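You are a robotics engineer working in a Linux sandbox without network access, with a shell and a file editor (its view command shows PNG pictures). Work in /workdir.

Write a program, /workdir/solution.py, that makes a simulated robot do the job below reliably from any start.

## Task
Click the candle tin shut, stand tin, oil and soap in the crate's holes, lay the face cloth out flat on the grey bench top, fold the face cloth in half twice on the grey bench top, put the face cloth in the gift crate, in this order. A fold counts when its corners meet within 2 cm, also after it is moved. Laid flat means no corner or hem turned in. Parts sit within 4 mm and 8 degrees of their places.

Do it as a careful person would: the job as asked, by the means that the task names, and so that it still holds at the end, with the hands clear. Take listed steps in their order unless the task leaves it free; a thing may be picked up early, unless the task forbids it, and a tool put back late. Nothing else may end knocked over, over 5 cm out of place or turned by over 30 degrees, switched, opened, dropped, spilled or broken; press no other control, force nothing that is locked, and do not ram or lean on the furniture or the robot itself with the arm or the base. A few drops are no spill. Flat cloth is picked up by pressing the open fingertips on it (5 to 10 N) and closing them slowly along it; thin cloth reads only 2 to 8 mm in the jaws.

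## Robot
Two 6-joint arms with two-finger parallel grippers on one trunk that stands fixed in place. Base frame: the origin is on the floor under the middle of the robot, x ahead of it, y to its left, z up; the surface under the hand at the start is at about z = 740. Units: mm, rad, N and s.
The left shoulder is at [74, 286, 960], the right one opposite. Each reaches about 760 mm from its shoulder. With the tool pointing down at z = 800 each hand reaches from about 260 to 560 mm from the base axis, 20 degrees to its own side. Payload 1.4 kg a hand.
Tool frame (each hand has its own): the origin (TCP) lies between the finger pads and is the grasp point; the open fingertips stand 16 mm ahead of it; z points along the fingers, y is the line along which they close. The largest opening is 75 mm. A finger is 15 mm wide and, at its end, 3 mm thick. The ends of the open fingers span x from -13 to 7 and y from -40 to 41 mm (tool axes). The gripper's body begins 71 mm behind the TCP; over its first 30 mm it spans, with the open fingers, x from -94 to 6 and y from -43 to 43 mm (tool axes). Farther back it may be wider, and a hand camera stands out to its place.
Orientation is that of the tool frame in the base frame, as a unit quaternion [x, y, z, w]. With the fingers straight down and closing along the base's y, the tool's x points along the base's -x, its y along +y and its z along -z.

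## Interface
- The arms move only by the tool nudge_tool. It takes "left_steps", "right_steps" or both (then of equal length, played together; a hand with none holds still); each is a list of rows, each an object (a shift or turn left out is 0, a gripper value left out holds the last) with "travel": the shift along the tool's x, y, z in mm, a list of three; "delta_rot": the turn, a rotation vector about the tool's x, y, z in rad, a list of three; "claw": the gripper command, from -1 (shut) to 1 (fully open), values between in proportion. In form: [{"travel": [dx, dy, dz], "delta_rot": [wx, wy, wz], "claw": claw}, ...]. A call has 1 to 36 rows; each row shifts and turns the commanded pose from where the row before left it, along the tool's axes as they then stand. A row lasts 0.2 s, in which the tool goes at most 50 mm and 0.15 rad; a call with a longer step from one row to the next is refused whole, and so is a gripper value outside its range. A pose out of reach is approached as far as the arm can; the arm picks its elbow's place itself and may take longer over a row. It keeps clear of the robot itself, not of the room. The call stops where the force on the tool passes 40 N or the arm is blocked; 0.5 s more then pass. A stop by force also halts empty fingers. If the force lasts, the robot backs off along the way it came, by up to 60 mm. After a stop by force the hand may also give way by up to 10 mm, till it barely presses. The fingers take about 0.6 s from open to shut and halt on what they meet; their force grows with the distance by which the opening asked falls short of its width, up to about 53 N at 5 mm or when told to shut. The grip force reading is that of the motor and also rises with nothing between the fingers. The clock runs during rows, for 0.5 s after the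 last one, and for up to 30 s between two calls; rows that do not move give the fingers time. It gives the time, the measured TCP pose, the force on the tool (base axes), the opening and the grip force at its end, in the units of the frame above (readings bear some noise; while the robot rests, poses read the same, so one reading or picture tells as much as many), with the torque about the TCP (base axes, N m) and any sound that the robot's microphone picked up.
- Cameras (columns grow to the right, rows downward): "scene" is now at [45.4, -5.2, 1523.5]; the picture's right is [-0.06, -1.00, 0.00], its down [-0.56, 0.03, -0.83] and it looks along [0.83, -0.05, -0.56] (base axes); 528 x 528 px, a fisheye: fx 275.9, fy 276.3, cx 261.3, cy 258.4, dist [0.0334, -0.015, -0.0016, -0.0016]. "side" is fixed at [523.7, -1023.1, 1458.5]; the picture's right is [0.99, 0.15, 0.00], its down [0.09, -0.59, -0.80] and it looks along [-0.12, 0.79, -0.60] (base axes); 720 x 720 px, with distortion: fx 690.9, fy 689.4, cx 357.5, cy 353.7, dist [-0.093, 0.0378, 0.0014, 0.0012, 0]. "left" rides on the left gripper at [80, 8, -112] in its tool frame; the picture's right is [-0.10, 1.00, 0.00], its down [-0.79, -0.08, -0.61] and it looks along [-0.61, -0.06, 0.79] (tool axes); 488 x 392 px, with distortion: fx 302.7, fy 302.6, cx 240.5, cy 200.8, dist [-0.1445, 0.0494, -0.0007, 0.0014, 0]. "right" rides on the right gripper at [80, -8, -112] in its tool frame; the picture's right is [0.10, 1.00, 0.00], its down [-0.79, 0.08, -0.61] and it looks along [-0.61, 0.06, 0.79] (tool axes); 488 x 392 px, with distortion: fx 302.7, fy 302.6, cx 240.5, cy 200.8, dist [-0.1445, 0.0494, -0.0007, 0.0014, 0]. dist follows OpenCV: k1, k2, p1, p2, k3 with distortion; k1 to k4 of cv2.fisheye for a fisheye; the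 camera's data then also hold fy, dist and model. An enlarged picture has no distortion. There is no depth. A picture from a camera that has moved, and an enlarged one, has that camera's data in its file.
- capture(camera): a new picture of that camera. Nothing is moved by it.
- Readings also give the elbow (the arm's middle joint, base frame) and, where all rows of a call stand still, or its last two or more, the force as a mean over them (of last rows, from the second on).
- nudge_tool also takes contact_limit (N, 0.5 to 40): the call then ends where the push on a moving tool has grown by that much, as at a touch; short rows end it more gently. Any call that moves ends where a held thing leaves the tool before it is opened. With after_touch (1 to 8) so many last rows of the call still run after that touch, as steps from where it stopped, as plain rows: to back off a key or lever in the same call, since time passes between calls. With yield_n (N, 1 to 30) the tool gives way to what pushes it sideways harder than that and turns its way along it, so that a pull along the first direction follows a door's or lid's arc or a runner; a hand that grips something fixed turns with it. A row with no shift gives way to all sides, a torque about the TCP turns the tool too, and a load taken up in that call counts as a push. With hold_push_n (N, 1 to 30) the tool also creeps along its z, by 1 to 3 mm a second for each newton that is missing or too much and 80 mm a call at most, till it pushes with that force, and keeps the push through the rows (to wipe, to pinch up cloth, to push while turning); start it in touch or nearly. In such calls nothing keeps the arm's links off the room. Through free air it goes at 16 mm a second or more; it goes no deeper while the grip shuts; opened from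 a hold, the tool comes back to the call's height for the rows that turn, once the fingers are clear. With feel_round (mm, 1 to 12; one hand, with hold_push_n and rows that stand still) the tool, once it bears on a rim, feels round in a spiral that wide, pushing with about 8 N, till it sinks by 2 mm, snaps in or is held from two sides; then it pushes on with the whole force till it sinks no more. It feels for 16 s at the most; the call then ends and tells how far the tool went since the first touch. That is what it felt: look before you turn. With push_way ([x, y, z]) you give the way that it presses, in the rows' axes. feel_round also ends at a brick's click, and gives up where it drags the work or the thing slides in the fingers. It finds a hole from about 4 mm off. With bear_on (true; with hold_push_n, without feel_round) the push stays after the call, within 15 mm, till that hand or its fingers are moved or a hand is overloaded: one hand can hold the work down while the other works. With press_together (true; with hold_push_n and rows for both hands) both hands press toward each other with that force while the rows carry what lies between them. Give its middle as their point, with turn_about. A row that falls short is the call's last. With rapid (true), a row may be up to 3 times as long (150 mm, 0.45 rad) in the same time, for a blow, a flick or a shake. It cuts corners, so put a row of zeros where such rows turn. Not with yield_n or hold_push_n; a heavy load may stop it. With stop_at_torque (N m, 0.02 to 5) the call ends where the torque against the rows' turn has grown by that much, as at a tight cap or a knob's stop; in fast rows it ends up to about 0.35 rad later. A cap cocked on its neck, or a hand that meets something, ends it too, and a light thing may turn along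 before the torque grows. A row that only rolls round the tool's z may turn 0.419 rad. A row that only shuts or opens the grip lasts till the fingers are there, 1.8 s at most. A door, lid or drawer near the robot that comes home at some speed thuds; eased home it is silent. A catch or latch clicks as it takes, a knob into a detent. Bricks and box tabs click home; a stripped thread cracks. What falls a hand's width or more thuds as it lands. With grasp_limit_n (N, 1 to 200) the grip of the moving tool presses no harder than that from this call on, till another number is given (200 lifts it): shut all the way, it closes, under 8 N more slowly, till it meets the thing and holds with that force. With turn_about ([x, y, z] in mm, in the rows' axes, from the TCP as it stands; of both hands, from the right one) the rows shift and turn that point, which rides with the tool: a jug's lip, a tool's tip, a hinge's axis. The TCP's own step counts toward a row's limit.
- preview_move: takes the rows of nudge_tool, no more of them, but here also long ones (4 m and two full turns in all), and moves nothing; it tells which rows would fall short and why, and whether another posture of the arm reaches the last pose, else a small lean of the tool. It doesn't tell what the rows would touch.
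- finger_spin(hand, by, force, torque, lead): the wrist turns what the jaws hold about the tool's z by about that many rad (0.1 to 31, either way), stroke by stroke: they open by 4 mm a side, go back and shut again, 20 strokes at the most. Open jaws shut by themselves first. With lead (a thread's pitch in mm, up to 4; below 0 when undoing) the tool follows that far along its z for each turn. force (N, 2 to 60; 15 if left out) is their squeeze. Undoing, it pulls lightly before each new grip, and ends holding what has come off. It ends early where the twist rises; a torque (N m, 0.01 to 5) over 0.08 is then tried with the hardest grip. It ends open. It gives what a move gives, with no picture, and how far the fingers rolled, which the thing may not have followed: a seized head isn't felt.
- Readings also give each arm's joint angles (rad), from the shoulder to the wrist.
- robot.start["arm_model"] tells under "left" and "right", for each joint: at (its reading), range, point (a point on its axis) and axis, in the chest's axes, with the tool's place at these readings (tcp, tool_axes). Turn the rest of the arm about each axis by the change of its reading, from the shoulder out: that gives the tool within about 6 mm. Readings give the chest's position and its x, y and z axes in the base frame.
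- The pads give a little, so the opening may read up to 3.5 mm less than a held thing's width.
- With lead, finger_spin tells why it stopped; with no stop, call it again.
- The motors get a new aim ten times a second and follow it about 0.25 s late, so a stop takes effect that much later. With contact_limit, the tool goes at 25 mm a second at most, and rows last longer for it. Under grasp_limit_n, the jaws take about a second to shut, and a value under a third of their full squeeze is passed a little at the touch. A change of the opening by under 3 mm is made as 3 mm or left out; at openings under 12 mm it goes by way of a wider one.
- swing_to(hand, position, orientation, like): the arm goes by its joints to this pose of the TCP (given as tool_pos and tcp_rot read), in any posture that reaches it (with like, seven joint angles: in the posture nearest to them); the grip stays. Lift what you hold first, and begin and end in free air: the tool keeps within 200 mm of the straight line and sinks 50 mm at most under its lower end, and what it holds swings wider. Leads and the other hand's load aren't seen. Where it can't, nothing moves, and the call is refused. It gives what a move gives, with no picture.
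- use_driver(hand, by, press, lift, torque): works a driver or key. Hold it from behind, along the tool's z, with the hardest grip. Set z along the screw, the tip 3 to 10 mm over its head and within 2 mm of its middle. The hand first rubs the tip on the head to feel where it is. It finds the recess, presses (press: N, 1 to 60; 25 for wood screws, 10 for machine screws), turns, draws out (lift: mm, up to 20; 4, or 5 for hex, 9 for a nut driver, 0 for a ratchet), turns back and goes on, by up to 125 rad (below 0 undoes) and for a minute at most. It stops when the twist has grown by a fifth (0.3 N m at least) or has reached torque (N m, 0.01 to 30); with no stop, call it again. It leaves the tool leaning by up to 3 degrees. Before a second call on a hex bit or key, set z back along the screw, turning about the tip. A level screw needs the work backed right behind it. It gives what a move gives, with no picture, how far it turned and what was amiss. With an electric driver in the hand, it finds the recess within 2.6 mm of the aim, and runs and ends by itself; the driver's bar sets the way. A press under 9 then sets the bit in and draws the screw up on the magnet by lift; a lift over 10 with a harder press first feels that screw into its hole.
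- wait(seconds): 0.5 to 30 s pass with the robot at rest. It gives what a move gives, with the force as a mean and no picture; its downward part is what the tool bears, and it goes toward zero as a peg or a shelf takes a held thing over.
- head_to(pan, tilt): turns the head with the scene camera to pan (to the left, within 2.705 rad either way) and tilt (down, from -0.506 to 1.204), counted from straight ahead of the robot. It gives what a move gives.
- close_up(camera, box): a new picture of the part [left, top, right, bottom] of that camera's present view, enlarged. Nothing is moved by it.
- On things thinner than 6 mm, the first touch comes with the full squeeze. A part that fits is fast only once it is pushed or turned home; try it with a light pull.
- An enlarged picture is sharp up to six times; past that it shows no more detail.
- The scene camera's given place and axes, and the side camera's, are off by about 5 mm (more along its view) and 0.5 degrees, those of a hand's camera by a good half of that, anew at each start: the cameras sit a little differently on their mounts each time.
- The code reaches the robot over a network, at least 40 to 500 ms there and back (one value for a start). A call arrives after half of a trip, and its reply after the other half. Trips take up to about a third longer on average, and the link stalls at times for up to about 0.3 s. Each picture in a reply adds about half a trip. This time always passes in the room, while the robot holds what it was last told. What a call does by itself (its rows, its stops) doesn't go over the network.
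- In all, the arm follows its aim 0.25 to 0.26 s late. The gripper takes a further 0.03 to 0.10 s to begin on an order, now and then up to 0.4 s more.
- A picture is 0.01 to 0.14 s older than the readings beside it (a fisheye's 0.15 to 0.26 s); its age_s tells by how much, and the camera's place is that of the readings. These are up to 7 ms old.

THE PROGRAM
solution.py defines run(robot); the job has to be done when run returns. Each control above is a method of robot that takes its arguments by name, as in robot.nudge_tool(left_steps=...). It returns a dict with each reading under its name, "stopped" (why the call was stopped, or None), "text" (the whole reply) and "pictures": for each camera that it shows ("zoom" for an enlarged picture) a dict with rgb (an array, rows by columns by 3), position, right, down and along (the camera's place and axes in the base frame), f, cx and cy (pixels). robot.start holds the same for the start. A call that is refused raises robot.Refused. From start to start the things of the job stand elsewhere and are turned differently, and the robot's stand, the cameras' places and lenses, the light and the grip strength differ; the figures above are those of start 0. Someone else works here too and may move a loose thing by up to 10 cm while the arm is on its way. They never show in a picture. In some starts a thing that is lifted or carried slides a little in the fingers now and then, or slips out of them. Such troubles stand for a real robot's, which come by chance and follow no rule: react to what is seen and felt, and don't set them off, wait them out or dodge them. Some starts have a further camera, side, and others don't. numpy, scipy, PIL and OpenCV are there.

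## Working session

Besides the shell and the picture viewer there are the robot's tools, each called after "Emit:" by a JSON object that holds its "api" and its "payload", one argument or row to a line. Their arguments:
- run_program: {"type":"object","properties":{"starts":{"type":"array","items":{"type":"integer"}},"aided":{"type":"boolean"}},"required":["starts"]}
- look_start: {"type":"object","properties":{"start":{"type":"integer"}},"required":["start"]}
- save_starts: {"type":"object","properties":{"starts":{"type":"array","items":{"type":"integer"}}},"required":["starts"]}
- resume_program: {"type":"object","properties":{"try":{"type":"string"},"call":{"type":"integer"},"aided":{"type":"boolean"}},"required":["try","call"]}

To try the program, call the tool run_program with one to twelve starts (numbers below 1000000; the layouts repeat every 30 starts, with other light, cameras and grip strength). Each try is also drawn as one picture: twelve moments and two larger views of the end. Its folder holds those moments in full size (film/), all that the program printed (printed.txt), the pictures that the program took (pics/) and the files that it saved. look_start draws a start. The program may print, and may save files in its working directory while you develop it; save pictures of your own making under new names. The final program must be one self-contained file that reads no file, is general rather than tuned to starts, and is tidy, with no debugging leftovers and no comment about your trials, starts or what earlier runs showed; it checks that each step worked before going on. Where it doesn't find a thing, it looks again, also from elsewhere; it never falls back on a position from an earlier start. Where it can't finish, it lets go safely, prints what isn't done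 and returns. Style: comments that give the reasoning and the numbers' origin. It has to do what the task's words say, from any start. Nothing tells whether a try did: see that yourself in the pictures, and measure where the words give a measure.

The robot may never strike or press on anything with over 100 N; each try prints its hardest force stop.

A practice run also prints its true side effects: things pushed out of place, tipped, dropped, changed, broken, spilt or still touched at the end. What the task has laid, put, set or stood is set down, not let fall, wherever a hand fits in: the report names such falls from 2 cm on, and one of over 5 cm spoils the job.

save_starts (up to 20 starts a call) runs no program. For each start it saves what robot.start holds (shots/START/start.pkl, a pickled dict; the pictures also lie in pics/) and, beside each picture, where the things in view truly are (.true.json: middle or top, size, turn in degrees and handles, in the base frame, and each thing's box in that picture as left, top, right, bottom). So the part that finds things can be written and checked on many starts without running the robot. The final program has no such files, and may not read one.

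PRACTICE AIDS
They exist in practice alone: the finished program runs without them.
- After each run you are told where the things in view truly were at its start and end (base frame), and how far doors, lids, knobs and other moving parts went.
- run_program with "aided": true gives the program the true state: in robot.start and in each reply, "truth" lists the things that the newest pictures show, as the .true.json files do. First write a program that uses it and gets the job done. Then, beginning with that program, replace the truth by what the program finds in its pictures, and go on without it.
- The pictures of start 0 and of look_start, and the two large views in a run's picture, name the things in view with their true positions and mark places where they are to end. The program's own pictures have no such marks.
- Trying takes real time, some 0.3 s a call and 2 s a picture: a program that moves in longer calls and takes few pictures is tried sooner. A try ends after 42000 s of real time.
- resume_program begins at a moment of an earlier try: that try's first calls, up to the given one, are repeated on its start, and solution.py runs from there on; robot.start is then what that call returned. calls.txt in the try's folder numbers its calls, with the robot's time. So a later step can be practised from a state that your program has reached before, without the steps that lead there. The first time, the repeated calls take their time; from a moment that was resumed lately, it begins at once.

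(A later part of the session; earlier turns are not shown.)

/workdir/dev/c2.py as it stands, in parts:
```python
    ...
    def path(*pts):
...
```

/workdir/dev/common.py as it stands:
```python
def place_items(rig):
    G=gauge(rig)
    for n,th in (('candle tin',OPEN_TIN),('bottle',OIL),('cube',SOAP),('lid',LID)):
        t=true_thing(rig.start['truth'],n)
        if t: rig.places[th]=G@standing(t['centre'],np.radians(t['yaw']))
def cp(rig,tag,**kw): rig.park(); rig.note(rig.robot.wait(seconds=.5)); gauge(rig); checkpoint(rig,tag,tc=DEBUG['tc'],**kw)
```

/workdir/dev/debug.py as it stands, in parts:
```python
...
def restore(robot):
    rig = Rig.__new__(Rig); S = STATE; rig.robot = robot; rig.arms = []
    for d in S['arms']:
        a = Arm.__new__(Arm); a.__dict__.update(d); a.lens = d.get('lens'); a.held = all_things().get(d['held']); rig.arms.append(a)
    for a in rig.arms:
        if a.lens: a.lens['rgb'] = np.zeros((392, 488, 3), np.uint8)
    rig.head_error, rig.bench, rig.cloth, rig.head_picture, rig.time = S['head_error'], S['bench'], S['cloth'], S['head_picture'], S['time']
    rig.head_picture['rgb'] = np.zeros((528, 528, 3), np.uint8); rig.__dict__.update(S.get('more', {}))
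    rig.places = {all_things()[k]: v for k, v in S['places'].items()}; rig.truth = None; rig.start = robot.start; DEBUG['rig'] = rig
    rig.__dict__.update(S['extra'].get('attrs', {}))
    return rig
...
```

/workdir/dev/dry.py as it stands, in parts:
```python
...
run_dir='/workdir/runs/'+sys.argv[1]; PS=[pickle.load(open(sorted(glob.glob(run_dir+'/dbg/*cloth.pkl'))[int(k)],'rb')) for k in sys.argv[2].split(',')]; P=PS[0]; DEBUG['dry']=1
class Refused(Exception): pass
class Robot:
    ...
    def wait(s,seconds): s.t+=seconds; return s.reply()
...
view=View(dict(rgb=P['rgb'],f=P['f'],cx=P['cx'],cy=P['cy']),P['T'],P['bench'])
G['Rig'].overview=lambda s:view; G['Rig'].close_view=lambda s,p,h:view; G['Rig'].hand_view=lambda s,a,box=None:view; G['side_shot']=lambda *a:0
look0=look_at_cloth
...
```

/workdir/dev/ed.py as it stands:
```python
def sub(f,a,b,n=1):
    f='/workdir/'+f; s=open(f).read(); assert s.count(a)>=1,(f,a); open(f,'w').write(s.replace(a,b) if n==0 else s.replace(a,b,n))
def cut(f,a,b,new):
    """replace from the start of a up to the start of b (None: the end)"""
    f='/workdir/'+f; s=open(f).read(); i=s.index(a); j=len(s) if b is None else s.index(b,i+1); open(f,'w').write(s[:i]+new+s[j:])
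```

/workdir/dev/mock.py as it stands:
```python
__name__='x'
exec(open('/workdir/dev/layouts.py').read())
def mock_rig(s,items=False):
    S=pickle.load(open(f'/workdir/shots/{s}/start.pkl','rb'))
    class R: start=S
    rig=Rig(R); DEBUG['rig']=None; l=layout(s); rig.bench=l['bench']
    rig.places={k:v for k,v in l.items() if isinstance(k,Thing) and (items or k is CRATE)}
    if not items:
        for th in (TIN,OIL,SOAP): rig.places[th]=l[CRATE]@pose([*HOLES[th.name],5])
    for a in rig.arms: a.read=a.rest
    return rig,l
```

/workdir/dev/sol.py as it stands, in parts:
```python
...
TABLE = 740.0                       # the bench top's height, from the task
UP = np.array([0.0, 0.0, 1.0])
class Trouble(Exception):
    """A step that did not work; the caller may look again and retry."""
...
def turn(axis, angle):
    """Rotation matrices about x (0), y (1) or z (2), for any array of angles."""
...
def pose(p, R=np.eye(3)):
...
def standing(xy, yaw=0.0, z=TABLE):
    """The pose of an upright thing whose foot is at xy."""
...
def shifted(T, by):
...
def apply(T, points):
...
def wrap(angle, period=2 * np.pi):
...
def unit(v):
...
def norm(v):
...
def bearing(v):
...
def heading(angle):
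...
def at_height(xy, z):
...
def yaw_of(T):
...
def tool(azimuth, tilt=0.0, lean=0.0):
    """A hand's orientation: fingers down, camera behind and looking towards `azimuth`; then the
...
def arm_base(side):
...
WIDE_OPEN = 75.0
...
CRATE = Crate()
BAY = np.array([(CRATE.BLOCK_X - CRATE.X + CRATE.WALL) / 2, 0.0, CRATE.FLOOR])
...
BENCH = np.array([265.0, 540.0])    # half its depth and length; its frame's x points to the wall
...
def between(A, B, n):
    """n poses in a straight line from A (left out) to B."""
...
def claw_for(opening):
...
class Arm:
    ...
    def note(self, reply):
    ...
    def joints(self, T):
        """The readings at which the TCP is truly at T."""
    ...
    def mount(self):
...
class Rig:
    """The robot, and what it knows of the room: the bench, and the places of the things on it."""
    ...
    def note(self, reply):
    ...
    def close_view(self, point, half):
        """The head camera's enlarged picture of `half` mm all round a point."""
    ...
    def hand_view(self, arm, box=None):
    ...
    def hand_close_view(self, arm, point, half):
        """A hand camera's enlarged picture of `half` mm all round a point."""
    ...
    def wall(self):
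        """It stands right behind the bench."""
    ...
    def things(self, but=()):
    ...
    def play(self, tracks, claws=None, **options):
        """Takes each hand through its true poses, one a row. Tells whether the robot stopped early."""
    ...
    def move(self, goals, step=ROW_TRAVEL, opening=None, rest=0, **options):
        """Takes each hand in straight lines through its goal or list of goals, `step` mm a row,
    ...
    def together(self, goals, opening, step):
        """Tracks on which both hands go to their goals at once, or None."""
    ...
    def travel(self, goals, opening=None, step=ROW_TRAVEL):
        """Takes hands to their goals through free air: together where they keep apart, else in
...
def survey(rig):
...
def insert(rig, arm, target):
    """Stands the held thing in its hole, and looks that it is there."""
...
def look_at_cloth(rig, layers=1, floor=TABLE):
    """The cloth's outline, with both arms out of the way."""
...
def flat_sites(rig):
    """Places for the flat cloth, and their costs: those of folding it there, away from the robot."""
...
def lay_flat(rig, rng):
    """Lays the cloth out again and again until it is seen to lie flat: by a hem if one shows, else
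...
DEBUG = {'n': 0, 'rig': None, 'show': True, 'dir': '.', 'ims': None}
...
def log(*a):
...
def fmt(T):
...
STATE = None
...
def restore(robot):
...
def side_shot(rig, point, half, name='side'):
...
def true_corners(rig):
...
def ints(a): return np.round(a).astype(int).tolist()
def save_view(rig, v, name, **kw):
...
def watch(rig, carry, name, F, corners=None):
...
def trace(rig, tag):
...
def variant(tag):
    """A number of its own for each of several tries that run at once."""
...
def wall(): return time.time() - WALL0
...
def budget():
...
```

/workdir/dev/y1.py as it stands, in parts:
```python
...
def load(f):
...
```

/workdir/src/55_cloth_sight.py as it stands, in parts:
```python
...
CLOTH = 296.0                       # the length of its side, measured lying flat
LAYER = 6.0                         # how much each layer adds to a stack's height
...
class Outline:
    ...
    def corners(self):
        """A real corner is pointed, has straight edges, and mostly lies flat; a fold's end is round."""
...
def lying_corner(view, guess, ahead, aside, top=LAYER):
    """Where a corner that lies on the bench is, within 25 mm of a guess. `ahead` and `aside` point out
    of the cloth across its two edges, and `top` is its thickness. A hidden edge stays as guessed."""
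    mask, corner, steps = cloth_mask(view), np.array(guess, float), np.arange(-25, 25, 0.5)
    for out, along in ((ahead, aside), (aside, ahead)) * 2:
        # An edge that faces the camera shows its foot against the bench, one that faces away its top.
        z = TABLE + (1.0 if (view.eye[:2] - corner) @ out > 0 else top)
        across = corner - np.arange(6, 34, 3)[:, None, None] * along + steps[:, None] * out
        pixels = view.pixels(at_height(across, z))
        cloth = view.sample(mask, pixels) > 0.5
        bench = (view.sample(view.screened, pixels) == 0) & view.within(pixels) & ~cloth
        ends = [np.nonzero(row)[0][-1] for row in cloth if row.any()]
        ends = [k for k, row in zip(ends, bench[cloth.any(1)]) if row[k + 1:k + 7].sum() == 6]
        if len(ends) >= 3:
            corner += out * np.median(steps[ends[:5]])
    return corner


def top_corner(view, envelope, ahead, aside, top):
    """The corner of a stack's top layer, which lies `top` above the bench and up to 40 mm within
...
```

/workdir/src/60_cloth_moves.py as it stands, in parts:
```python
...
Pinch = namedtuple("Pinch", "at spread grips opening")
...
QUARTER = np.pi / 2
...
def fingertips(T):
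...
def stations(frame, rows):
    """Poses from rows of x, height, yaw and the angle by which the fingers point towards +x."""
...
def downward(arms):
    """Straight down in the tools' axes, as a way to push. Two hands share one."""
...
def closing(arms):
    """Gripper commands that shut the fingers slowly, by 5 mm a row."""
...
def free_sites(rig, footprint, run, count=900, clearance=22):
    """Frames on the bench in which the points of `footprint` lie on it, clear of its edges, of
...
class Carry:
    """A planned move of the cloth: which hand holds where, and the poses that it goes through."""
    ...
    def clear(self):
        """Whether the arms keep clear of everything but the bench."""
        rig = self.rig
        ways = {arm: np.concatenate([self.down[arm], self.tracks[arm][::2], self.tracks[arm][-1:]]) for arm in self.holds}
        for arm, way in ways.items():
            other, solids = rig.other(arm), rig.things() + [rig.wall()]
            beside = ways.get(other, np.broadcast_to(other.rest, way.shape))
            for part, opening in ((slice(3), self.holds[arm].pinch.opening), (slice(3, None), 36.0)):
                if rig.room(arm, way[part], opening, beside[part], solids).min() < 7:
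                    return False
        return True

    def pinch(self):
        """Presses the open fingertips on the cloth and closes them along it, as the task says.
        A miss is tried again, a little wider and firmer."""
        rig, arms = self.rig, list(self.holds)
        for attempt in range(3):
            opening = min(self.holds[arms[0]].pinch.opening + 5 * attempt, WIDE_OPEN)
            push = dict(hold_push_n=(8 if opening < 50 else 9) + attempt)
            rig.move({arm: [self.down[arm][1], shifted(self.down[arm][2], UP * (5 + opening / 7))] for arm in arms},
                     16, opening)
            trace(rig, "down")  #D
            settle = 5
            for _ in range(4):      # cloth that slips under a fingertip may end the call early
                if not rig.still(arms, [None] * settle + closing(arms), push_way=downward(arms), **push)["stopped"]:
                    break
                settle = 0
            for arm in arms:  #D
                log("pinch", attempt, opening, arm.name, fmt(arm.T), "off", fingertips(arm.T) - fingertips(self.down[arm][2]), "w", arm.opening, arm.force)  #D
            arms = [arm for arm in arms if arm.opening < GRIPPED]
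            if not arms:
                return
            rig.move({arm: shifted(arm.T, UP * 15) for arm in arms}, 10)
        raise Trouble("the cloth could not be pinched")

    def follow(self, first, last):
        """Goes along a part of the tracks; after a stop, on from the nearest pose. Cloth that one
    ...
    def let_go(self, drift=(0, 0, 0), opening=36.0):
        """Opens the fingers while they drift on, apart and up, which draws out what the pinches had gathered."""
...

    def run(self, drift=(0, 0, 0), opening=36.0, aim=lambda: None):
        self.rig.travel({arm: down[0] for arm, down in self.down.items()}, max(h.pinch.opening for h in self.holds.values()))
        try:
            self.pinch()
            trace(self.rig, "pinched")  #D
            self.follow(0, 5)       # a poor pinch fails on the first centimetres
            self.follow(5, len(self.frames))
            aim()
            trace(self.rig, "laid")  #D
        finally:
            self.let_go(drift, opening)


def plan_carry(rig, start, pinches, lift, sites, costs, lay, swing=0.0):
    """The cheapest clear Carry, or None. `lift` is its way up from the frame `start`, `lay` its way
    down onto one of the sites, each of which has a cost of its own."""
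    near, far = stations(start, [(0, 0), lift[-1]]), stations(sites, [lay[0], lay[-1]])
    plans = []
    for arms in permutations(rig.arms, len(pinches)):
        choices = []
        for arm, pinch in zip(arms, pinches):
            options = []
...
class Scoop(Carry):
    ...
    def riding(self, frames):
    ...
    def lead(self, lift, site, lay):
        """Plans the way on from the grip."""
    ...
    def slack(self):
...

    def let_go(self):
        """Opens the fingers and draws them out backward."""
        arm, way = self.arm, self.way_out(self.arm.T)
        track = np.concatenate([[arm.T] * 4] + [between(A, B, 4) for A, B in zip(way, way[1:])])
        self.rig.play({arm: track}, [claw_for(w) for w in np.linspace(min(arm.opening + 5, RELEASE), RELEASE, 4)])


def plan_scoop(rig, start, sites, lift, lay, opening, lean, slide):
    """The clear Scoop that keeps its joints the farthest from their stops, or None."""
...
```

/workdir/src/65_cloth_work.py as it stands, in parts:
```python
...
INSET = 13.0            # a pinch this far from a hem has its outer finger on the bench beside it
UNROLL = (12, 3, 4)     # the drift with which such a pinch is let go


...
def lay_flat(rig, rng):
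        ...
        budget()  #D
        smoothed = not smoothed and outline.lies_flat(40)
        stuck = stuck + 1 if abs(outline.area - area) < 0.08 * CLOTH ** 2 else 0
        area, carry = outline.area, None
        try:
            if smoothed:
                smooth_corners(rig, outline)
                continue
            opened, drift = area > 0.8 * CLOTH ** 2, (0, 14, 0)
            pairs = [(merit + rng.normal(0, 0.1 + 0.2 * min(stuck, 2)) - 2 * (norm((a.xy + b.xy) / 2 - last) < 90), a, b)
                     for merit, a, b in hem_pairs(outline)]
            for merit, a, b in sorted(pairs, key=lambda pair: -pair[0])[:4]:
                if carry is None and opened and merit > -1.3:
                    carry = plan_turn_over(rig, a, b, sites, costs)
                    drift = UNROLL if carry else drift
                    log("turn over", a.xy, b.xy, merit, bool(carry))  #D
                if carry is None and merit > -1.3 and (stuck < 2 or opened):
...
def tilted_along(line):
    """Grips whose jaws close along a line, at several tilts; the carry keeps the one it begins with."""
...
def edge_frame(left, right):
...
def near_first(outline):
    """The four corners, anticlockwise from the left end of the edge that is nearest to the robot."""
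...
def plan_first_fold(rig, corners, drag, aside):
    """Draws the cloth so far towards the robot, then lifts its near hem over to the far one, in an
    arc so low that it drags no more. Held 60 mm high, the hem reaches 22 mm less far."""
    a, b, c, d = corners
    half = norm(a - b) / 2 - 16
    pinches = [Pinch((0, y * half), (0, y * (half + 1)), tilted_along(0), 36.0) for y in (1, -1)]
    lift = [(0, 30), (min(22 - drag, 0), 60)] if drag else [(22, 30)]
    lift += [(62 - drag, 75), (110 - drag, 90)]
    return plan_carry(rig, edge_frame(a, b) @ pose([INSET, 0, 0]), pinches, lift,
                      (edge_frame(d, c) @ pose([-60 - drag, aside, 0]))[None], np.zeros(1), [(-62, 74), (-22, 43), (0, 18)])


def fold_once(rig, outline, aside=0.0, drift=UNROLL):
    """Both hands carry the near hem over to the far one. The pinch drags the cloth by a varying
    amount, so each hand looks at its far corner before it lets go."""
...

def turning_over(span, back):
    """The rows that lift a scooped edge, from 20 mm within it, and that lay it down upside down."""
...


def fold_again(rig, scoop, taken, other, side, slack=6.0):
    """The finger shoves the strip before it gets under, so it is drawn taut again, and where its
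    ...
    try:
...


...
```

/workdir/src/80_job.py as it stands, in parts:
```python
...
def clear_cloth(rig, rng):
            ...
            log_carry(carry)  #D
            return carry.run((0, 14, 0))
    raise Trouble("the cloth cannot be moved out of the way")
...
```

```bash
cd /workdir && python3 - <<'E'
import sys; sys.path.insert(0,'dev')
from ed import *
f='src/55_cloth_sight.py'
sub(f,'''            corner += out * np.median(steps[ends[:5]])
''','''            corner += out * np.percentile(steps[ends], 70)      # of staggered layers, the outermost
''')
open('/workdir/'+f,'a').write('''

def overhead(rig, arm, point, beside):
    """The pose that puts a hand's camera as nearly straight above a point as the arm reaches, with
    the point showing above the fingertips, and how far off the vertical that is; or None."""
    rng, n = np.random.default_rng(5), 12000
    way, off = bearing(point - arm_base(arm.side)), 260 * rng.uniform(0, 1, n) ** 2
    R = tool(way + rng.uniform(-2.1, 2.1, n), rng.uniform(-0.6, 0.5, n), rng.uniform(-0.8, 0.8, n))
    T = pose(point + at_height(-off[:, None] * heading(way), 230) - R @ arm.mount[:3, 3], R)
    across, down, along = apply(inv(T @ arm.mount), [point])[:, 0].T
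    good = (abs(across / along) < 0.4) & (abs(down / along + 0.36) < 0.07) & (arm.slack(T) > 0.1)
    T, off = T[good], off[good]
    for k in np.argsort(off / 15 + abs(arm.joints(T) - arm.joints(arm.T)).max(-1))[:80]:
        if rig.room(arm, T[k], None, beside) > 20:
            return T[k], off[k]
    return None, np.inf


def look_down(rig, points):
    """The hand cameras' views of a point for each given arm. From straight above, no layer hides
    one that sticks out beneath it, and their heights don't matter."""
    goals = {arm: arm.rest for arm in rig.arms}
    for arm, point in points.items():
        goals[arm], off = overhead(rig, arm, point, goals[rig.other(arm)])
        log("look down", arm.name, off)  #D
        if goals[arm] is None:
            raise Trouble("no hand can look at the cloth's corner")
    rig.travel(goals)
    return [rig.hand_close_view(arm, point, 115) for arm, point in points.items()]
''')

f='src/60_cloth_moves.py'
cut(f,'    def run(self, drift','def plan_carry','''    def run(self, release, aim=None):
        """`aim` is asked over the site by how much each hand's way down has to be shifted."""
        self.rig.travel({arm: down[0] for arm, down in self.down.items()}, max(h.pinch.opening for h in self.holds.values()))
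        try:
            self.pinch()
            trace(self.rig, "pinched")  #D
            self.follow(0, 5)       # a poor pinch fails on the first centimetres
            if aim:
                self.follow(5, self.top)
                trace(self.rig, "hung")  #D
                ramp = np.clip((np.arange(len(self.frames)) + 1 - self.top) / 3, 0, 1)[:, None]
                self.tracks = {arm: shifted(self.tracks[arm], ramp * at_height(by, 0)) for arm, by in aim().items()}
            self.follow(self.top if aim else 5, None)
            trace(self.rig, "laid")  #D
        except Trouble:
            self.let_go()
            raise
        self.let_go(*release)


''')
cut(f,'''    def pinch(self):
        rig, arm = self.rig, self.arm''','''    def let_go(self):
        """Opens the fingers and draws''','''    def pinch(self):
        """The finger shoves the strip until its edge buckles up. Two layers read 5 to 9 mm in the
        jaws, the top one alone 3 to 4.5: then the hand backs out and goes in deeper."""
        rig, arm = self.rig, self.arm
        rig.travel({arm: self.way_in[0]}, self.opening)
        way = (self.way_in[2] - self.way_in[1])[:3, 3] * (1, 1, 0)
        for deeper in (0, 22):
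            rig.move({arm: self.way_in[1]}, 16)
            by = way + deeper * unit(way)
            trace(rig, "down")  #D
            rig.play({arm: np.concatenate([[arm.T] * 6, between(arm.T, shifted(arm.T, by), int(norm(by) / 4.5))])},
                     hold_push_n=2.0, push_way=downward([arm]))
            trace(rig, "slid")  #D
            rig.still([arm], closing([arm]))
            trace(rig, "shut")  #D
            if arm.opening > 4.7:
                return
            rig.still([arm], [claw_for(self.opening), None])
        raise Trouble("the cloth's edge could not be taken up")

''')
f='src/80_job.py'
sub(f,'carry.run((0, 14, 0))','carry.run(APART)')
f='src/65_cloth_work.py'
sub(f,'''UNROLL = (12, 3, 4)     # the drift with which such a pinch is let go
''','''UNROLL = ((12, 3, 4),)  # the drift with which such a pinch is let go
APART = ((0, 14, 0),)
''')
sub(f,'area > 0.8 * CLOTH ** 2, (0, 14, 0)','area > 0.8 * CLOTH ** 2, APART')
sub(f,'(0, y * (half + 1)), tilted_along(0)','(0, y * (half - 2)), tilted_along(0)')
cut(f,'def fold_once','def turning_over','''def fold_once(rig, outline, aside=-8.5):
    """Both hands carry the near hem over to the far one. The pinch drags the cloth by a varying
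    amount, so each hand looks at its far corner just before the layers touch; after that they
    cling together. Gives the four corners: right below, right above, left above, left below."""
    a, b, c, d = corners = near_first(outline)
    axes = ahead, left = edge_frame(d, c)[:2, :2].T
    # The second fold needs the strip's middle within about 450 mm, and all of it on the bench.
    room = min((apply(inv(rig.bench), at_height([a + d, b + c], 0) / 2)[:, 0].min() + BENCH[0] - 30)
               / (ahead @ rig.bench[:2, 0]), (c + d)[0] / 2 - 75 - 450)
    drags = [drag for drag in np.arange(min(room, 130), 25, -25)] + [0]
    carry, drag = next(((carry, drag) for drag in drags for carry in [plan_first_fold(rig, corners, drag, aside)] if carry),
                       (None, 0))
    if carry is None:
        raise Trouble("the hands cannot fold the cloth where it lies")
    log("drag", drag)  #D
    below = {arm: corner - (11 + drag) * ahead for arm, corner in zip(rig.arms, (d, c))}

    def aim():
        misses = []
        for arm in rig.arms:
            view = rig.hand_view(arm)
            below[arm] = lying_corner(view, below[arm], ahead, arm.side * left)
            save_view(rig, view, "f1_hand", corner=below[arm], u=ahead, w=arm.side * left)  #D
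            # The unrolled corner comes to lie 44 mm ahead of the fingertips.
            misses.append(axes @ (below[arm] - fingertips(carry.tracks[arm][-1])[:2]) - (44, -aside))
        misses = np.array(misses)
        misses[:, 1] = misses[:, 1].mean()      # the hem does not stretch
        log("aim", misses.ravel())  #D
        return dict(zip(rig.arms, misses @ axes))

    watch(rig, carry, "f1", edge_frame(d, c) @ pose([-drag, 0, 0]), (a, b, c, d))  #D
    carry.run(UNROLL, aim)
    pairs = []
    for arm, view in zip(rig.arms, look_down(rig, {arm: at_height(xy, TABLE + 12) for arm, xy in below.items()})):
        out = np.array([ahead, arm.side * left])
        envelope = lying_corner(view, below[arm], *out, 14)
        above = top_corner(view, envelope, *out, 14)
        # Where the lower layer does not stick out, it lies where it was seen before.
        hidden = out @ (envelope - above) < 3
        pairs.append([above, envelope + (hidden * np.minimum(out @ (below[arm] - envelope), 0)) @ out])
        save_view(rig, view, "f1_down", corner=below[arm], u=out[0], w=out[1], found=pairs[-1], envelope=envelope)  #D
    return np.array(pairs[1][::-1] + pairs[0])


def plan_second_fold(rig, corners, inside=72.0, slide=37.0):
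    """Plans to carry the strip's left end over to the right one."""
    taken, other = corners[2:].mean(0), corners[:2].mean(0)
    span = norm(other - taken) - 25
    start = standing(taken, bearing(other - taken))
    start = start @ pose([((corners[2:] - taken) @ start[:2, 0]).min(), -inside, 0])
    for back in (0.6, 0.4, 0.2, 0.02):       # leaning back at the end, as far as the arm reaches
        plan = plan_scoop(rig, start, [start @ pose([span, 0, 0])], *turning_over(span, back), 44.0, 1.05, slide)
        if plan:
            plan.rows = turning_over(span, back)
            plan.back = back  #D
            return plan
    raise Trouble("no hand can fold the cloth again where it lies")


''')
cut(f,'def fold_again',None,'''def fold_again(rig, outline, corners):
    """The finger shoves the strip before it gets under, so it is drawn taut again, and where its
    other end then lies tells how much of it is within the jaws. Gives where the corners should be."""
    scoop = plan_second_fold(rig, corners)
    arm, start = scoop.arm, scoop.start
    axes = ahead, outward = start[:2, :2].T
    before = lying_corner(outline.view, (corners[:2] @ axes.T).max(0) @ axes, ahead, outward, 2 * LAYER)
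    watch(rig, scoop, "f2", standing(corners[0], yaw_of(start)))  #D
    try:
        scoop.pinch()
        rig.move({arm: scoop.riding(stations(start, [(8, 24, 0, 1.05)]))}, 8, rest=1)
        trace(rig, "taut")  #D
        view = rig.close_view(at_height(before - 60 * ahead, TABLE), 150)
        shove = lying_corner(view, before - 18 * ahead, ahead, outward, 2 * LAYER) - before
        save_view(rig, view, "f2_head", corner=before + shove, before=before, u=ahead, w=outward)  #D
        still = corners[:2] + shove
        within = (fingertips(arm.T)[:2] - shove - corners[3]) @ ahead
        # The inner layer has the shorter way round the fold, and comes out 18 mm longer.
        inner = (axes @ (corners[2] - corners[3]) * (-1, 1) + (18, -2)) @ axes
        top = still.mean(0) - inner / 2
        log("within", within, "shove", axes @ shove, "inner", axes @ inner)  #D
        lift, lay = scoop.rows
        site = standing(top - (within + 4) * ahead + ((start[:2, 3] - corners[3]) @ outward) * outward, yaw_of(start))
        scoop.lead(lift, site, lay).follow(0, None)
        trace(rig, "laid")  #D
    finally:
        scoop.let_go()
    return np.vstack([still, top + inner, top]), axes


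def plan_stow(rig, corner, along, across, sites, offset=55.0, inset=55.0, floor=TABLE):
    """One wide pinch next to the open corner takes all four layers; they are drawn out diagonally
    onto a site. `along` and `across` point from that corner into the stack, and the jaws close `along`."""
    spot = corner + offset * along + inset * across
    start = standing(spot, bearing(along + across), floor + 12)
    middle = apply(inv(start), at_height(corner + 75 * (along + across), floor + 12))
    sites = sites @ pose(np.zeros(3), turn(2, QUARTER / 2)) @ pose(-middle)
    pinch = Pinch((0, 0), (0, 0), tilted_along(bearing(along) - yaw_of(start)), WIDE_OPEN)
    lay = [(65, 190), (65, 112), (56, 80), (34, 50), (12, 30), (0, 18)]
    return plan_carry(rig, start, [pinch], [(0, 40), (10, 180)], sites, 0.2 * abs(wrap(yaw_of(sites) - yaw_of(start))), lay)
''')
E
grep -n "follow(" src/*.py
```

```text
src/60_cloth_moves.py:137:    def follow(self, first, last):
src/60_cloth_moves.py:171:            self.follow(0, 5)       # a poor pinch fails on the first centimetres
src/60_cloth_moves.py:173:                self.follow(5, self.top)
src/60_cloth_moves.py:177:            self.follow(self.top if aim else 5, None)
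src/65_cloth_work.py:271:        scoop.lead(lift, site, lay).follow(0, None)
```

```bash
cd /workdir && python3 - <<'E'
import sys; sys.path.insert(0,'dev')
from ed import *
f='src/60_cloth_moves.py'
sub(f,'''        """Whether the arms keep clear of everything but the bench."""
        rig = self.rig
''','''        """Whether the arms keep clear of everything but the bench and the crate's floor."""
        rig = self.rig
        solids = [s for s in rig.things() if s[-1] > TABLE + CRATE.FLOOR + 1] + [rig.wall()]
''')
sub(f,'''            other, solids = rig.other(arm), rig.things() + [rig.wall()]
''','''            other = rig.other(arm)
''')
E
cat > dev/c11.py <<'E'
def spread_of(rig):
    C=true_corners(rig)[:,:2]; return norm(C[:,None]-C).max() if len(C) else 0
def inspect(rig,o,guess,axes,level,name,**kw):
    box=cv2.boxPoints(cv2.minAreaRect(o.rim.astype(np.float32))).astype(float); i=np.argmin(norm(box-guess))
    out=unit(box[i]-box[[i-1,i-3]]); out=out[::-1] if abs(out[0]@axes[0])<.7 else out
    p=at_height(box[i]-8*out.sum(0),TABLE+level+15); arm=min(rig.arms,key=lambda a:overhead(rig,a,p,rig.other(a).rest)[1])
    view,=look_down(rig,{arm:p}); env=lying_corner(view,box[i]-4*out.sum(0),*out,level+20); top=top_corner(view,env,*out,level+22)
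    C=true_corners(rig); save_view(rig,view,name,envelope=env,top=top,u=out[0],w=out[1],box=box,idx=DEBUG['idx'],level=level,**kw)
    if len(C): log('SEEN env err',out@env-(C[:,:2]@out.T).max(0),'top err',out@(top-C[np.argmax(C[:,2]),:2]))
    return env,out
def stows(rig,o,rng,guess,axes,expected):
    level=0
    for k in range(4):
        if (spread_of(rig)>45 or o.area>.36*CLOTH**2) and 'dry' not in DEBUG: return
        env,out=inspect(rig,o,guess,axes,level,'q_down',expected=expected if k==0 else None)
        if level or k==3 or spread_of(rig)>36 and 'dry' not in DEBUG: return
        budget()
        v=int(rng.integers(1000)) if 'dry' in DEBUG else variant('c11s')
        P=dict(axis=v%2,inset=(35.,72.)[v//2%2],press=(3.,0)[v//4%2],offset=(56.,56.,68.)[v%3]); plan=None
        along,across=(-out[::-1] if P['axis'] else -out)
        if k==2 or wall()>DEBUG['bay']:
            plan=plan_stow(rig,env,along,across,np.array([rig.places[CRATE]@pose(BAY,turn(2,j*QUARTER)) for j in range(4)]),P['offset'],P['inset']); level=5*bool(plan)
        if plan is None:
            sites=free_sites(rig,[(-95,-95),(95,-95),(95,95),(-95,95)],[(-110,0),(110,0)],3000)
            sites=sites[np.argsort(norm(sites[:,:2,3]-(420,0))/100+abs(wrap(yaw_of(sites)-bearing(along),QUARTER)))[:6]]
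            plan=plan_stow(rig,env,along,across,np.concatenate([sites@pose((0,0,0),turn(2,j*QUARTER)) for j in range(4)]),P['offset'],P['inset'])
        if plan is None: return log('no stow')
        arm,=plan.holds; log('VAR3',P,'bay',level,'along',round(np.degrees(wrap(bearing(along)-yaw_of(plan.start)))))
        def hung():
            save_view(rig,rig.close_view(fingertips(arm.T)-50*UP,140),'st_hung')
            if 'side' in rig.start.get('pictures',{}): side_shot(rig,fingertips(arm.T)-50*UP,150)
            return {arm:np.zeros(2)}
        def let_go(*a):
            if a: save_view(rig,rig.close_view(fingertips(arm.T),140),'st_laid')
            if a and P['press']:
                rig.still([arm],[None]*4+[claw_for(w) for w in np.arange(arm.opening+6,80,6)],hold_push_n=P['press'],push_way=downward([arm])); trace(rig,'opened')
            Carry.let_go(plan,*a)
        plan.let_go=let_go; watch(rig,plan,'st',plan.start)
        plan.run(((0,0,0),WIDE_OPEN if P['press'] else 60.),hung)
        M=plan.site@inv(plan.start); guess=apply(M,at_height(env,TABLE))[:2]; axes=out@M[:2,:2].T
        o=look_at_cloth(rig,4,TABLE+level); trace(rig,'after')
def cycle(rig,o,rng,n):
    DEBUG['side']=1
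    corners=fold_once(rig,o); o=look_at_cloth(rig,2); C=true_corners(rig); ia,ib,ic,id_=DEBUG['idx']; C=C[[ic,ib,ia,id_],:2]
    log('SEEN1',ints(corners-C)); trace(rig,'after'); cp(rig,'half%d'%n,idx=DEBUG['idx'],corners=corners); budget()
    if max(norm(C[0]-C[1]),norm(C[2]-C[3]))>30 and 'dry' not in DEBUG: return
    if abs(corners-C).max()>9: corners=C; log('USING TRUTH')
    log('VAR2'); expected,axes=fold_again(rig,o,corners); o=look_at_cloth(rig,4); log('EXPECTED2',ints((expected-true_corners(rig)[[ic,ib,ia,id_],:2])@axes.T)); trace(rig,'after'); cp(rig,'quarter%d'%n,idx=DEBUG['idx'],expected=expected,axes=axes)
    stows(rig,o,rng,expected.mean(0),axes,expected)
def run(robot):
    DEBUG['wall']=4600; DEBUG['bay']=3500
    if STATE: rig=restore(robot); rig.note(rig.robot.wait(seconds=.5)); rng=np.random.default_rng(0)
    else: rig=Rig(robot); survey(rig); place_items(rig); cp(rig,'cal'); rng=np.random.default_rng(variant('c10'))
    for n in range(5):
        o=lay_flat(rig,rng); cp(rig,'flat%d'%n); budget()
        try: cycle(rig,o,rng,n)
        except Exception: log(traceback.format_exc()); DEBUG.pop('frame',0)
        if 'dry' in DEBUG: break
E
grep -c . runs/026_start4/log.txt; ls runs/026_start4/*.pkl; ls runs/026_start4/dbg/*cloth.pkl | cat -n | tr '\n' ' ' | sed 's#runs/026_start4/dbg/##g'; grep CLOTH runs/026_start4/log.txt | cut -c1-60 | cat -n
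```

```text
119
runs/026_start4/state_cal.pkl
runs/026_start4/state_flat0.pkl
runs/026_start4/state_flat1.pkl
runs/026_start4/state_half0.pkl
runs/026_start4/state_half1.pkl
runs/026_start4/state_quarter0.pkl
runs/026_start4/state_quarter1.pkl
     1	015_cloth.pkl      2	016_cloth.pkl      3	017_cloth.pkl      4	018_cloth.pkl      5	021_cloth.pkl      6	026_cloth.pkl      7	029_cloth.pkl      8	030_cloth.pkl      9	031_cloth.pkl     10	032_cloth.pkl     11	035_cloth.pkl     12	040_cloth.pkl     13	043_cloth.pkl      1	  62.5 CLOTH area 0.27 sides [108. 245.  90. 184.] true 0.28
     2	 107.7 CLOTH area 0.49 sides [153. 221. 166. 246.] true 0.49
     3	 150.1 CLOTH area 0.94 sides [296. 289. 271. 278.] true 0.93
     4	 185.0 CLOTH area 1.03 sides [295. 294. 298. 300.] true 1.00
     5	 218.7 CLOTH area 0.50 sides [301. 146. 291. 148.] true 0.52
     6	 256.5 CLOTH area 0.25 sides [143. 123. 160. 149.] true 0.27
     7	 291.3 CLOTH area 0.25 sides [134. 121. 167. 147.] true 0.28
     8	 294.3 CLOTH area 0.28 sides [138. 129. 174. 158.] true 0.28
     9	 340.5 CLOTH area 0.44 sides [185. 308.  38. 248.] true 0.41
    10	 380.7 CLOTH area 1.00 sides [298. 291. 291. 286.] true 0.99
    11	 413.6 CLOTH area 0.49 sides [301. 145. 293. 137.] true 0.52
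    12	 450.7 CLOTH area 0.25 sides [141. 144. 142. 149.] true 0.27
    13	 486.8 CLOTH area 0.22 sides [137. 127. 118. 124.] true 0.26
```

```bash
cd /workdir && python3 dev/build.py dev/common.py dev/c11.py runs/026_start4/state_flat1.pkl && sed -i "s/^G\['Rig'\].overview=/G['Rig'].hand_close_view=lambda s,a,p,h:view; G['Rig'].overview=/" dev/dry.py && time python3 dev/dry.py 026_start4 9,10,11,11,11,11 2>&1 | cut -c1-210
```

```text
/workdir/solution.py 2820 lines
CRASH Traceback (most recent call last): | File "<string>", line 2817, in run | File "<string>", line 2805, in run | File "<string>", line 765, in note | AttributeError: 'Rig' object has no attribute 'heard'
 383.2 Traceback (most recent call last):
  File "<string>", line 2817, in run
  File "<string>", line 2805, in run
  File "<string>", line 765, in note
AttributeError: 'Rig' object has no attribute 'heard'


real	0m0.902s
user	0m0.754s
sys	0m0.124s
```

```bash
cd /workdir && sed -i "s/rig = Rig.__new__(Rig); S = STATE;/rig = Rig.__new__(Rig); rig.heard=''; rig.crate_home=None; S = STATE;/" dev/debug.py && python3 dev/build.py dev/common.py dev/c11.py runs/026_start4/state_flat1.pkl && time python3 dev/dry.py 026_start4 9,10,11,11,11,11 2>&1 | cut -c1-210
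```

```text
/workdir/solution.py 2820 lines
CRASH Traceback (most recent call last): | File "<string>", line 2817, in run | File "<string>", line 2808, in run | File "<string>", line 2752, in cp | File "<string>", line 2668, in checkpoint | TypeError: 'N
 384.2 CLOTH area 1.00 sides [298. 291. 291. 286.] true 0.99 [293. 291. 299. 288.] 749.00
 384.7 Traceback (most recent call last):
  File "<string>", line 2817, in run
  File "<string>", line 2808, in run
  File "<string>", line 2752, in cp
  File "<string>", line 2668, in checkpoint
TypeError: 'NoneType' object is not iterable


real	0m1.260s
user	0m1.245s
sys	0m0.171s
```

```bash
cd /workdir && python3 - <<'E'
import sys; sys.path.insert(0,'dev')
from ed import *
sub('dev/dry.py',"class Refused(","S0=pickle.load(open('/workdir/shots/0/start.pkl','rb'))\nfor a in STATE['arms']: a['lens']=a.get('lens') or S0['pictures'][a['name']]\nclass Refused(")
E
time python3 dev/dry.py 026_start4 9,10,11,11,11,11 2>&1 | cut -c1-210
```

```text
 384.2 CLOTH area 1.00 sides [298. 291. 291. 286.] true 0.99 [293. 291. 299. 288.] 749.00
 384.7 CHECKPOINT flat0 call 151
 384.7 drag 83.42
 384.7 carry [('left', [90.0, 0.0]), ('right', [90.0, 14.0])] [337.2 171.1 740. ] [-10.3   0. ] -> [465.5 136.1 740. ] [-9.3  0. ] 0.10 rows 19
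 384.7   T f1 before [75.0, 75.0] [[-208, 151, 3], [-210, -148, 3], [81, -148, 3], [79, 145, 3]] [[-485, 292, 243], [-319, -701, 246]]
 391.7   T f1 down [36.0, 36.0] [[-208, 151, 3], [-210, -148, 3], [81, -148, 3], [79, 145, 3]] [[-190, 138, 10], [-195, -128, 12]]
 394.8 pinch 0 36.00 left [361.  301.9 766.1] [79.7  0.  -0. ] off [ 0.   0.  10.1] w 8 [0 0 0]
 394.8 pinch 0 36.00 right [312.7  36.5 767.1] [79.7 14.3  0. ] off [-0.   0.  10.1] w 8 [0 0 0]
 394.8   T f1 pinched [8, 8] [[-208, 151, 3], [-210, -148, 3], [81, -148, 3], [79, 145, 3]] [[-190, 138, 10], [-195, -128, 12]]
 399.4   T f1 hung [8, 8] [[-208, 151, 3], [-210, -148, 3], [81, -148, 3], [79, 145, 3]] [[-122, 123, 74], [-122, -140, 75]]
 399.4 aim [5. 3. 5. 3.]
 401.3   T f1 laid [8, 8] [[-208, 151, 3], [-210, -148, 3], [81, -148, 3], [79, 145, 3]] [[-55, 125, 18], [-55, -136, 19]]
 404.8 look down left 0.01
 404.8 look down right 3.62
 414.1 CLOTH area 0.49 sides [301. 145. 293. 137.] true 0.52 [289.  13. 289.  13.] 757.00
 414.1 SEEN1 [[-18, 2], [-13, 11], [-24, 12], [-30, 7]]
 414.1   T f1 after [36.0, 36.0] [[15, 136, 12], [4, -152, 13], [7, -144, 3], [19, 144, 3]] RES L [-5, -8, 9] R [-4, -8, 10]
 414.6 CHECKPOINT half0 call 162
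 414.6 USING TRUTH
 414.6 VAR2
 414.6 scoop left [90.0, 29.0] [496.  289.1 740. ] [-101.7    0. ] -> [442.7  30.9 740. ] [-101.7    0. ] -0.24 back 0.60 slack 0.39
 414.6   T f2 before [36.0] [[0, 0, 3], [8, -3, 13], [-281, -4, 12], [-289, 0, 3]] [[-413, -510, 244]]
 420.0   T f2 down [44.0] [[0, 0, 3], [8, -3, 13], [-281, -4, 12], [-289, 0, 3]] [[-290, -74, 29]]
 424.3   T f2 slid [44.0] [[0, 0, 3], [8, -3, 13], [-281, -4, 12], [-289, 0, 3]] [[-239, -74, 29]]
 426.8   T f2 shut [8] [[0, 0, 3], [8, -3, 13], [-281, -4, 12], [-289, 0, 3]] [[-239, -74, 29]]
 429.1   T f2 taut [8] [[0, 0, 3], [8, -3, 13], [-281, -4, 12], [-289, 0, 3]] [[-281, -74, 25]]
 429.1 within 8.00 shove [0. 0.] inner [ 9.9 -6.4]
 434.2   T f2 laid [8] [[0, 0, 3], [8, -3, 13], [-281, -4, 12], [-289, 0, 3]] [[-13, -73, 30]]
 442.9 CLOTH area 0.25 sides [141. 144. 142. 149.] true 0.27 [18. 10.  6.  7.] 773.00
 442.9 EXPECTED2 [[16, 0], [17, 0], [17, 2], [11, 6]]
 442.9   T f2 after [30.0] [[-16, 0, 3], [-10, -3, 10], [-8, -7, 15], [-12, -5, 20]] RES [[7, -4], [9, -7], [4, -5]] SPREAD 11
 443.4 CHECKPOINT quarter0 call 172
 443.4 look down right 0.03
 448.1 SEEN env err [-3.1  2.6] top err [-1.7  4.3]
 448.1 VAR3 {'axis': 0, 'inset': 72.0, 'press': 3.0, 'offset': 56.0} bay 0 along -45
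 448.1 carry [('left', [-135.0, 0.0])] [456.7  71.4 752. ] [122.6   0. ] -> [402.2  -9.2 740. ] [120.1   0. ] 0.01 rows 25
 448.1   T st before [30.0] [[-85, -14, -9], [-87, -6, -2], [-86, -2, 3], [-84, -7, 8]] [[555, 76, 232]]
 459.0   T st down [75.0] [[-85, -14, -9], [-87, -6, -2], [-86, -2, 3], [-84, -7, 8]] [[0, 0, 16]]
 463.7 pinch 0 75.00 left [456.7  71.4 783.7] [-12.4   0.    0. ] off [ 0.   0.  15.7] w 8 [0 0 0]
 463.7   T st pinched [8] [[-85, -14, -9], [-87, -6, -2], [-86, -2, 3], [-84, -7, 8]] [[0, 0, 16]]
 468.3   T st hung [8] [[-42, -105, 3], [-44, -97, 10], [-43, -93, 15], [-41, -98, 20]] [[65, 0, 190]]
 471.4   T st laid [8] [[-42, -105, 3], [-44, -97, 10], [-43, -93, 15], [-41, -98, 20]] [[0, 0, 18]]
 475.3   T st opened [74.0] [[-85, -14, -9], [-87, -6, -2], [-86, -2, 3], [-84, -7, 8]] [[-39, 89, 6]]
 484.0 CLOTH area 0.25 sides [141. 144. 142. 149.] true 0.27 [18. 10.  6.  7.] 773.00
 484.0   T st after [75.0] [[-42, -105, 3], [-44, -97, 10], [-43, -93, 15], [-41, -98, 20]] RES [[-3, 7], [-2, 11], [0, 7]] SPREAD 11
 484.0 look down right 0.03
 488.7 SEEN env err [-3.1  2.6] top err [-1.7  4.3]
 488.7 VAR3 {'axis': 0, 'inset': 35.0, 'press': 0, 'offset': 56.0} bay 0 along -45
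 488.7 carry [('left', [-135.0, 14.0])] [492.8  63.4 752. ] [122.6   0. ] -> [469.1 -10.2 740. ] [121.9   0. ] 0.10 rows 23
 488.7   T st before [75.0] [[-58, 13, -9], [-61, 20, -2], [-60, 24, 3], [-58, 19, 8]] [[581, 102, 232]]
 499.8   T st down [75.0] [[-58, 13, -9], [-61, 20, -2], [-60, 24, 3], [-58, 19, 8]] [[0, 0, 17]]
 504.5 pinch 0 75.00 left [489.   64.3 784.7] [-12.4  14.3  -0. ] off [-0.  -0.  15.7] w 8 [0 0 0]
 504.5   T st pinched [8] [[-58, 13, -9], [-61, 20, -2], [-60, 24, 3], [-58, 19, 8]] [[0, 0, 17]]
 508.7   T st hung [8] [[-9, -47, 3], [-11, -40, 10], [-10, -36, 15], [-8, -41, 20]] [[65, 0, 191]]
 511.8   T st laid [8] [[-9, -47, 3], [-11, -40, 10], [-10, -36, 15], [-8, -41, 20]] [[0, 0, 19]]
 520.7 CLOTH area 0.25 sides [141. 144. 142. 149.] true 0.27 [18. 10.  6.  7.] 773.00
 520.7   T st after [60.0] [[-9, -47, 3], [-11, -40, 10], [-10, -36, 15], [-8, -41, 20]] RES [[-3, 7], [-1, 11], [1, 7]] SPREAD 11
 520.7 look down right 0.03
 525.4 SEEN env err [-3.1  2.6] top err [-1.7  4.3]
 525.4 VAR3 {'axis': 1, 'inset': 72.0, 'press': 0, 'offset': 56.0} bay 5 along 45
 525.4 carry [('right', [-45.0, 29.0])] [475.8  83.6 752. ] [122.6   0. ] -> [ 567.3 -301.6  745. ] [128.6   0. ] 0.27 rows 36
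 525.4   T st before [36.0] [[-85, 9, -9], [-87, 16, -2], [-86, 20, 3], [-84, 16, 8]] [[-127, 11, 84]]
 532.4   T st down [75.0] [[-85, 9, -9], [-87, 16, -2], [-86, 20, 3], [-84, 16, 8]] [[0, 0, 19]]
 537.1 pinch 0 75.00 right [474.1  76.1 784.6] [77.6 28.6  0. ] off [-0.   0.  15.7] w 8 [0 0 0]
 537.1   T st pinched [8] [[-85, 9, -9], [-87, 16, -2], [-86, 20, 3], [-84, 16, 8]] [[0, 0, 19]]
 543.9   T st hung [8] [[275, -151, -2], [273, -143, 5], [275, -140, 10], [276, -145, 15]] [[65, 0, 193]]
 547.0   T st laid [8] [[275, -151, -2], [273, -143, 5], [275, -140, 10], [276, -145, 15]] [[0, 0, 21]]
 556.3 CLOTH area 0.25 sides [140. 142. 142. 147.] true 0.27 [18. 10.  6.  7.] 773.00
 556.3   T st after [60.0] [[275, -151, -2], [273, -143, 5], [275, -140, 10], [276, -145, 15]] RES [[-2, 8], [0, 11], [1, 7]] SPREAD 11
 556.3 look down right 0.03
 561.0 SEEN env err [-3.  -0.5] top err [-0.7  1.1]

real	0m4.432s
user	0m4.356s
sys	0m0.251s
```

```bash
cd /workdir && python3 - <<'E'
import sys; sys.path.insert(0,'dev')
from ed import *
f='src/60_cloth_moves.py'
sub(f,'''        self.rig.travel({arm: down[0] for arm, down in self.down.items()}, max(h.pinch.opening for h in self.holds.values()))
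''','''        self.rig.travel({arm: self.down[arm][0] if arm in self.holds else arm.rest for arm in self.rig.arms},
                        max(hold.pinch.opening for hold in self.holds.values()))
''')
sub(f,"rig.travel({arm: self.way_in[0]}, self.opening)","rig.travel({arm: self.way_in[0], rig.other(arm): rig.other(arm).rest}, self.opening)")
sub(f,"            settle = 5\n","            settle = 5 if opening < 50 else 8\n")
E
python3 dev/build.py --lib; cat > dev/t7.py <<'E'
exec(open('/workdir/dev/mock.py').read())
log=lambda *a:0
for s in range(30):
    out=[]
    for items in (True,False):
        rig,l=mock_rig(s,items)
        try:
            sites,costs=flat_sites(rig); out.append('%s %.1f'%(apply(sites[0],(135,0,0))[:2].round(),costs[0]))
        except Trouble: out.append('none')
    print(s,out,'crate',fmt(rig.places[CRATE]),'bay',apply(rig.places[CRATE],BAY)[:2].round(),'edge %.0f'%apply(rig.bench,(-265,0,0))[0])
E
python3 dev/t7.py;  python3 dev/build.py dev/common.py dev/c11.py runs/026_start4/state_flat1.pkl; python3 dev/dry.py 026_start4 9,10,11,11,11,11 2>&1 | grep -E "CRASH|Error|reach|CHECK|carry"| cut -c1-150
```

```text
/workdir/dev/sol.py 2746 lines
0 ['[478. 150.] 2.3', '[486. 156.] 2.1'] crate [ 620. -352.  740.] [7. 0.] bay [ 582. -357.] edge 308
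1 ['[486. 206.] 2.2', '[486. 206.] 2.2'] crate [ 603. -375.  740.] [-71.   0.] bay [ 591. -339.] edge 308
2 ['[484. 199.] 2.4', '[401. 197.] 0.7'] crate [ 543. -141.  740.] [-102.    0.] bay [ 551. -104.] edge 208
3 ['[387. 191.] 0.5', '[387. 191.] 0.5'] crate [ 523. -332.  740.] [133.   0.] bay [ 549. -360.] edge 208
4 ['[433. 167.] 1.2', '[433. 167.] 1.2'] crate [ 538. -335.  740.] [-97.   0.] bay [ 543. -297.] edge 258
5 ['[393. 170.] 0.5', '[393. 170.] 0.5'] crate [ 512. -389.  740.] [166.   0.] bay [ 549. -398.] edge 158
6 ['[393. 170.] 0.5', '[393. 170.] 0.5'] crate [ 502. -373.  740.] [-63.   0.] bay [ 485. -339.] edge 158
7 ['[407. 188.] 0.6', '[396. 177.] 0.5'] crate [ 533. -356.  740.] [69.  0.] bay [ 519. -391.] edge 208
8 ['[362. 203.] 1.3', '[362. 203.] 1.3'] crate [655. -33. 740.] [141.   0.] bay [685. -57.] edge 254
9 ['[483. 167.] 2.2', '[483. 167.] 2.2'] crate [ 667. -478.  740.] [14.  0.] bay [ 630. -487.] edge 308
10 ['[395. 177.] 0.4', '[395. 177.] 0.4'] crate [ 518. -389.  740.] [179.   0.] bay [ 556. -390.] edge 208
11 ['[436. 170.] 1.2', '[436. 170.] 1.2'] crate [ 565. -396.  740.] [24.  0.] bay [ 530. -411.] edge 258
12 ['[493. 289.] 3.9', '[482. 200.] 2.5'] crate [627. -98. 740.] [-155.    0.] bay [661. -82.] edge 308
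13 ['[478. 212.] 2.5', '[483. 151.] 2.2'] crate [ 630. -238.  740.] [-126.    0.] bay [ 652. -207.] edge 308
14 ['[399. 183.] 0.3', '[399. 183.] 0.3'] crate [ 546. -365.  740.] [52.  0.] bay [ 523. -395.] edge 208
15 ['[395. 177.] 0.4', '[395. 177.] 0.4'] crate [ 551. -474.  740.] [-104.    0.] bay [ 560. -437.] edge 208
16 ['[430. 241.] 1.7', '[403. 177.] 0.4'] crate [ 533. -294.  740.] [22.  0.] bay [ 498. -308.] edge 208
17 ['[436. 156.] 1.1', '[436. 156.] 1.1'] crate [ 605. -410.  740.] [138.   0.] bay [ 633. -435.] edge 258
18 ['none', 'none'] crate [679.  15. 740.] [-157.    0.] bay [714.  30.] edge 254
19 ['none', 'none'] crate [550. 306. 740.] [-58.   0.] bay [530. 338.] edge 218
20 ['[436. 170.] 1.2', '[436. 170.] 1.2'] crate [ 568. -362.  740.] [131.   0.] bay [ 593. -391.] edge 258
21 ['[486. 156.] 2.1', '[486. 156.] 2.1'] crate [ 603. -408.  740.] [171.   0.] bay [ 641. -414.] edge 308
22 ['[395. 177.] 0.4', '[395. 177.] 0.4'] crate [ 535. -506.  740.] [41.  0.] bay [ 506. -531.] edge 208
23 ['[436. 156.] 1.1', '[436. 156.] 1.1'] crate [ 585. -407.  740.] [111.   0.] bay [ 599. -442.] edge 258
24 ['[448. 190.] 3.1', '[397. 162.] 0.6'] crate [711. -26. 740.] [-65.   0.] bay [695.   8.] edge 254
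25 ['[486. 156.] 2.1', '[486. 156.] 2.1'] crate [ 601. -374.  740.] [-6.  0.] bay [ 563. -370.] edge 308
26 ['[486. 156.] 2.1', '[486. 156.] 2.1'] crate [ 654. -382.  740.] [142.   0.] bay [ 684. -405.] edge 308
27 ['[395. 167.] 0.6', '[394. 180.] 0.5'] crate [733. -42. 740.] [-77.   0.] bay [724.  -5.] edge 324
28 ['[380. 191.] 0.7', '[382. 168.] 0.6'] crate [ 485. -300.  740.] [-75.   0.] bay [ 475. -263.] edge 158
29 ['[395. 177.] 0.4', '[395. 177.] 0.4'] crate [ 542. -503.  740.] [-17.   0.] bay [ 506. -492.] edge 208
/workdir/solution.py 2821 lines
 384.7 CHECKPOINT flat0 call 151
 384.7 carry [('left', [90.0, 0.0]), ('right', [90.0, 14.0])] [337.2 171.1 740. ] [-10.3   0. ] -> [465.5 136.1 740. ] [-9.3  0. ] 0.10 rows 19
 414.6 CHECKPOINT half0 call 162
 443.4 CHECKPOINT quarter0 call 172
 448.1 carry [('left', [-135.0, 0.0])] [456.7  71.4 752. ] [122.6   0. ] -> [402.2  -9.2 740. ] [120.1   0. ] 0.01 rows 25
 485.0 carry [('left', [-135.0, 14.0])] [492.8  63.4 752. ] [122.6   0. ] -> [469.1 -10.2 740. ] [121.9   0. ] 0.10 rows 23
 517.8 carry [('right', [-45.0, 29.0])] [475.8  83.6 752. ] [122.6   0. ] -> [ 567.3 -301.6  745. ] [128.6   0. ] 0.27 rows 36
```

```bash
cd /workdir && python3 dev/build.py dev/common.py dev/c11.py
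```

```text
/workdir/solution.py 2819 lines
```

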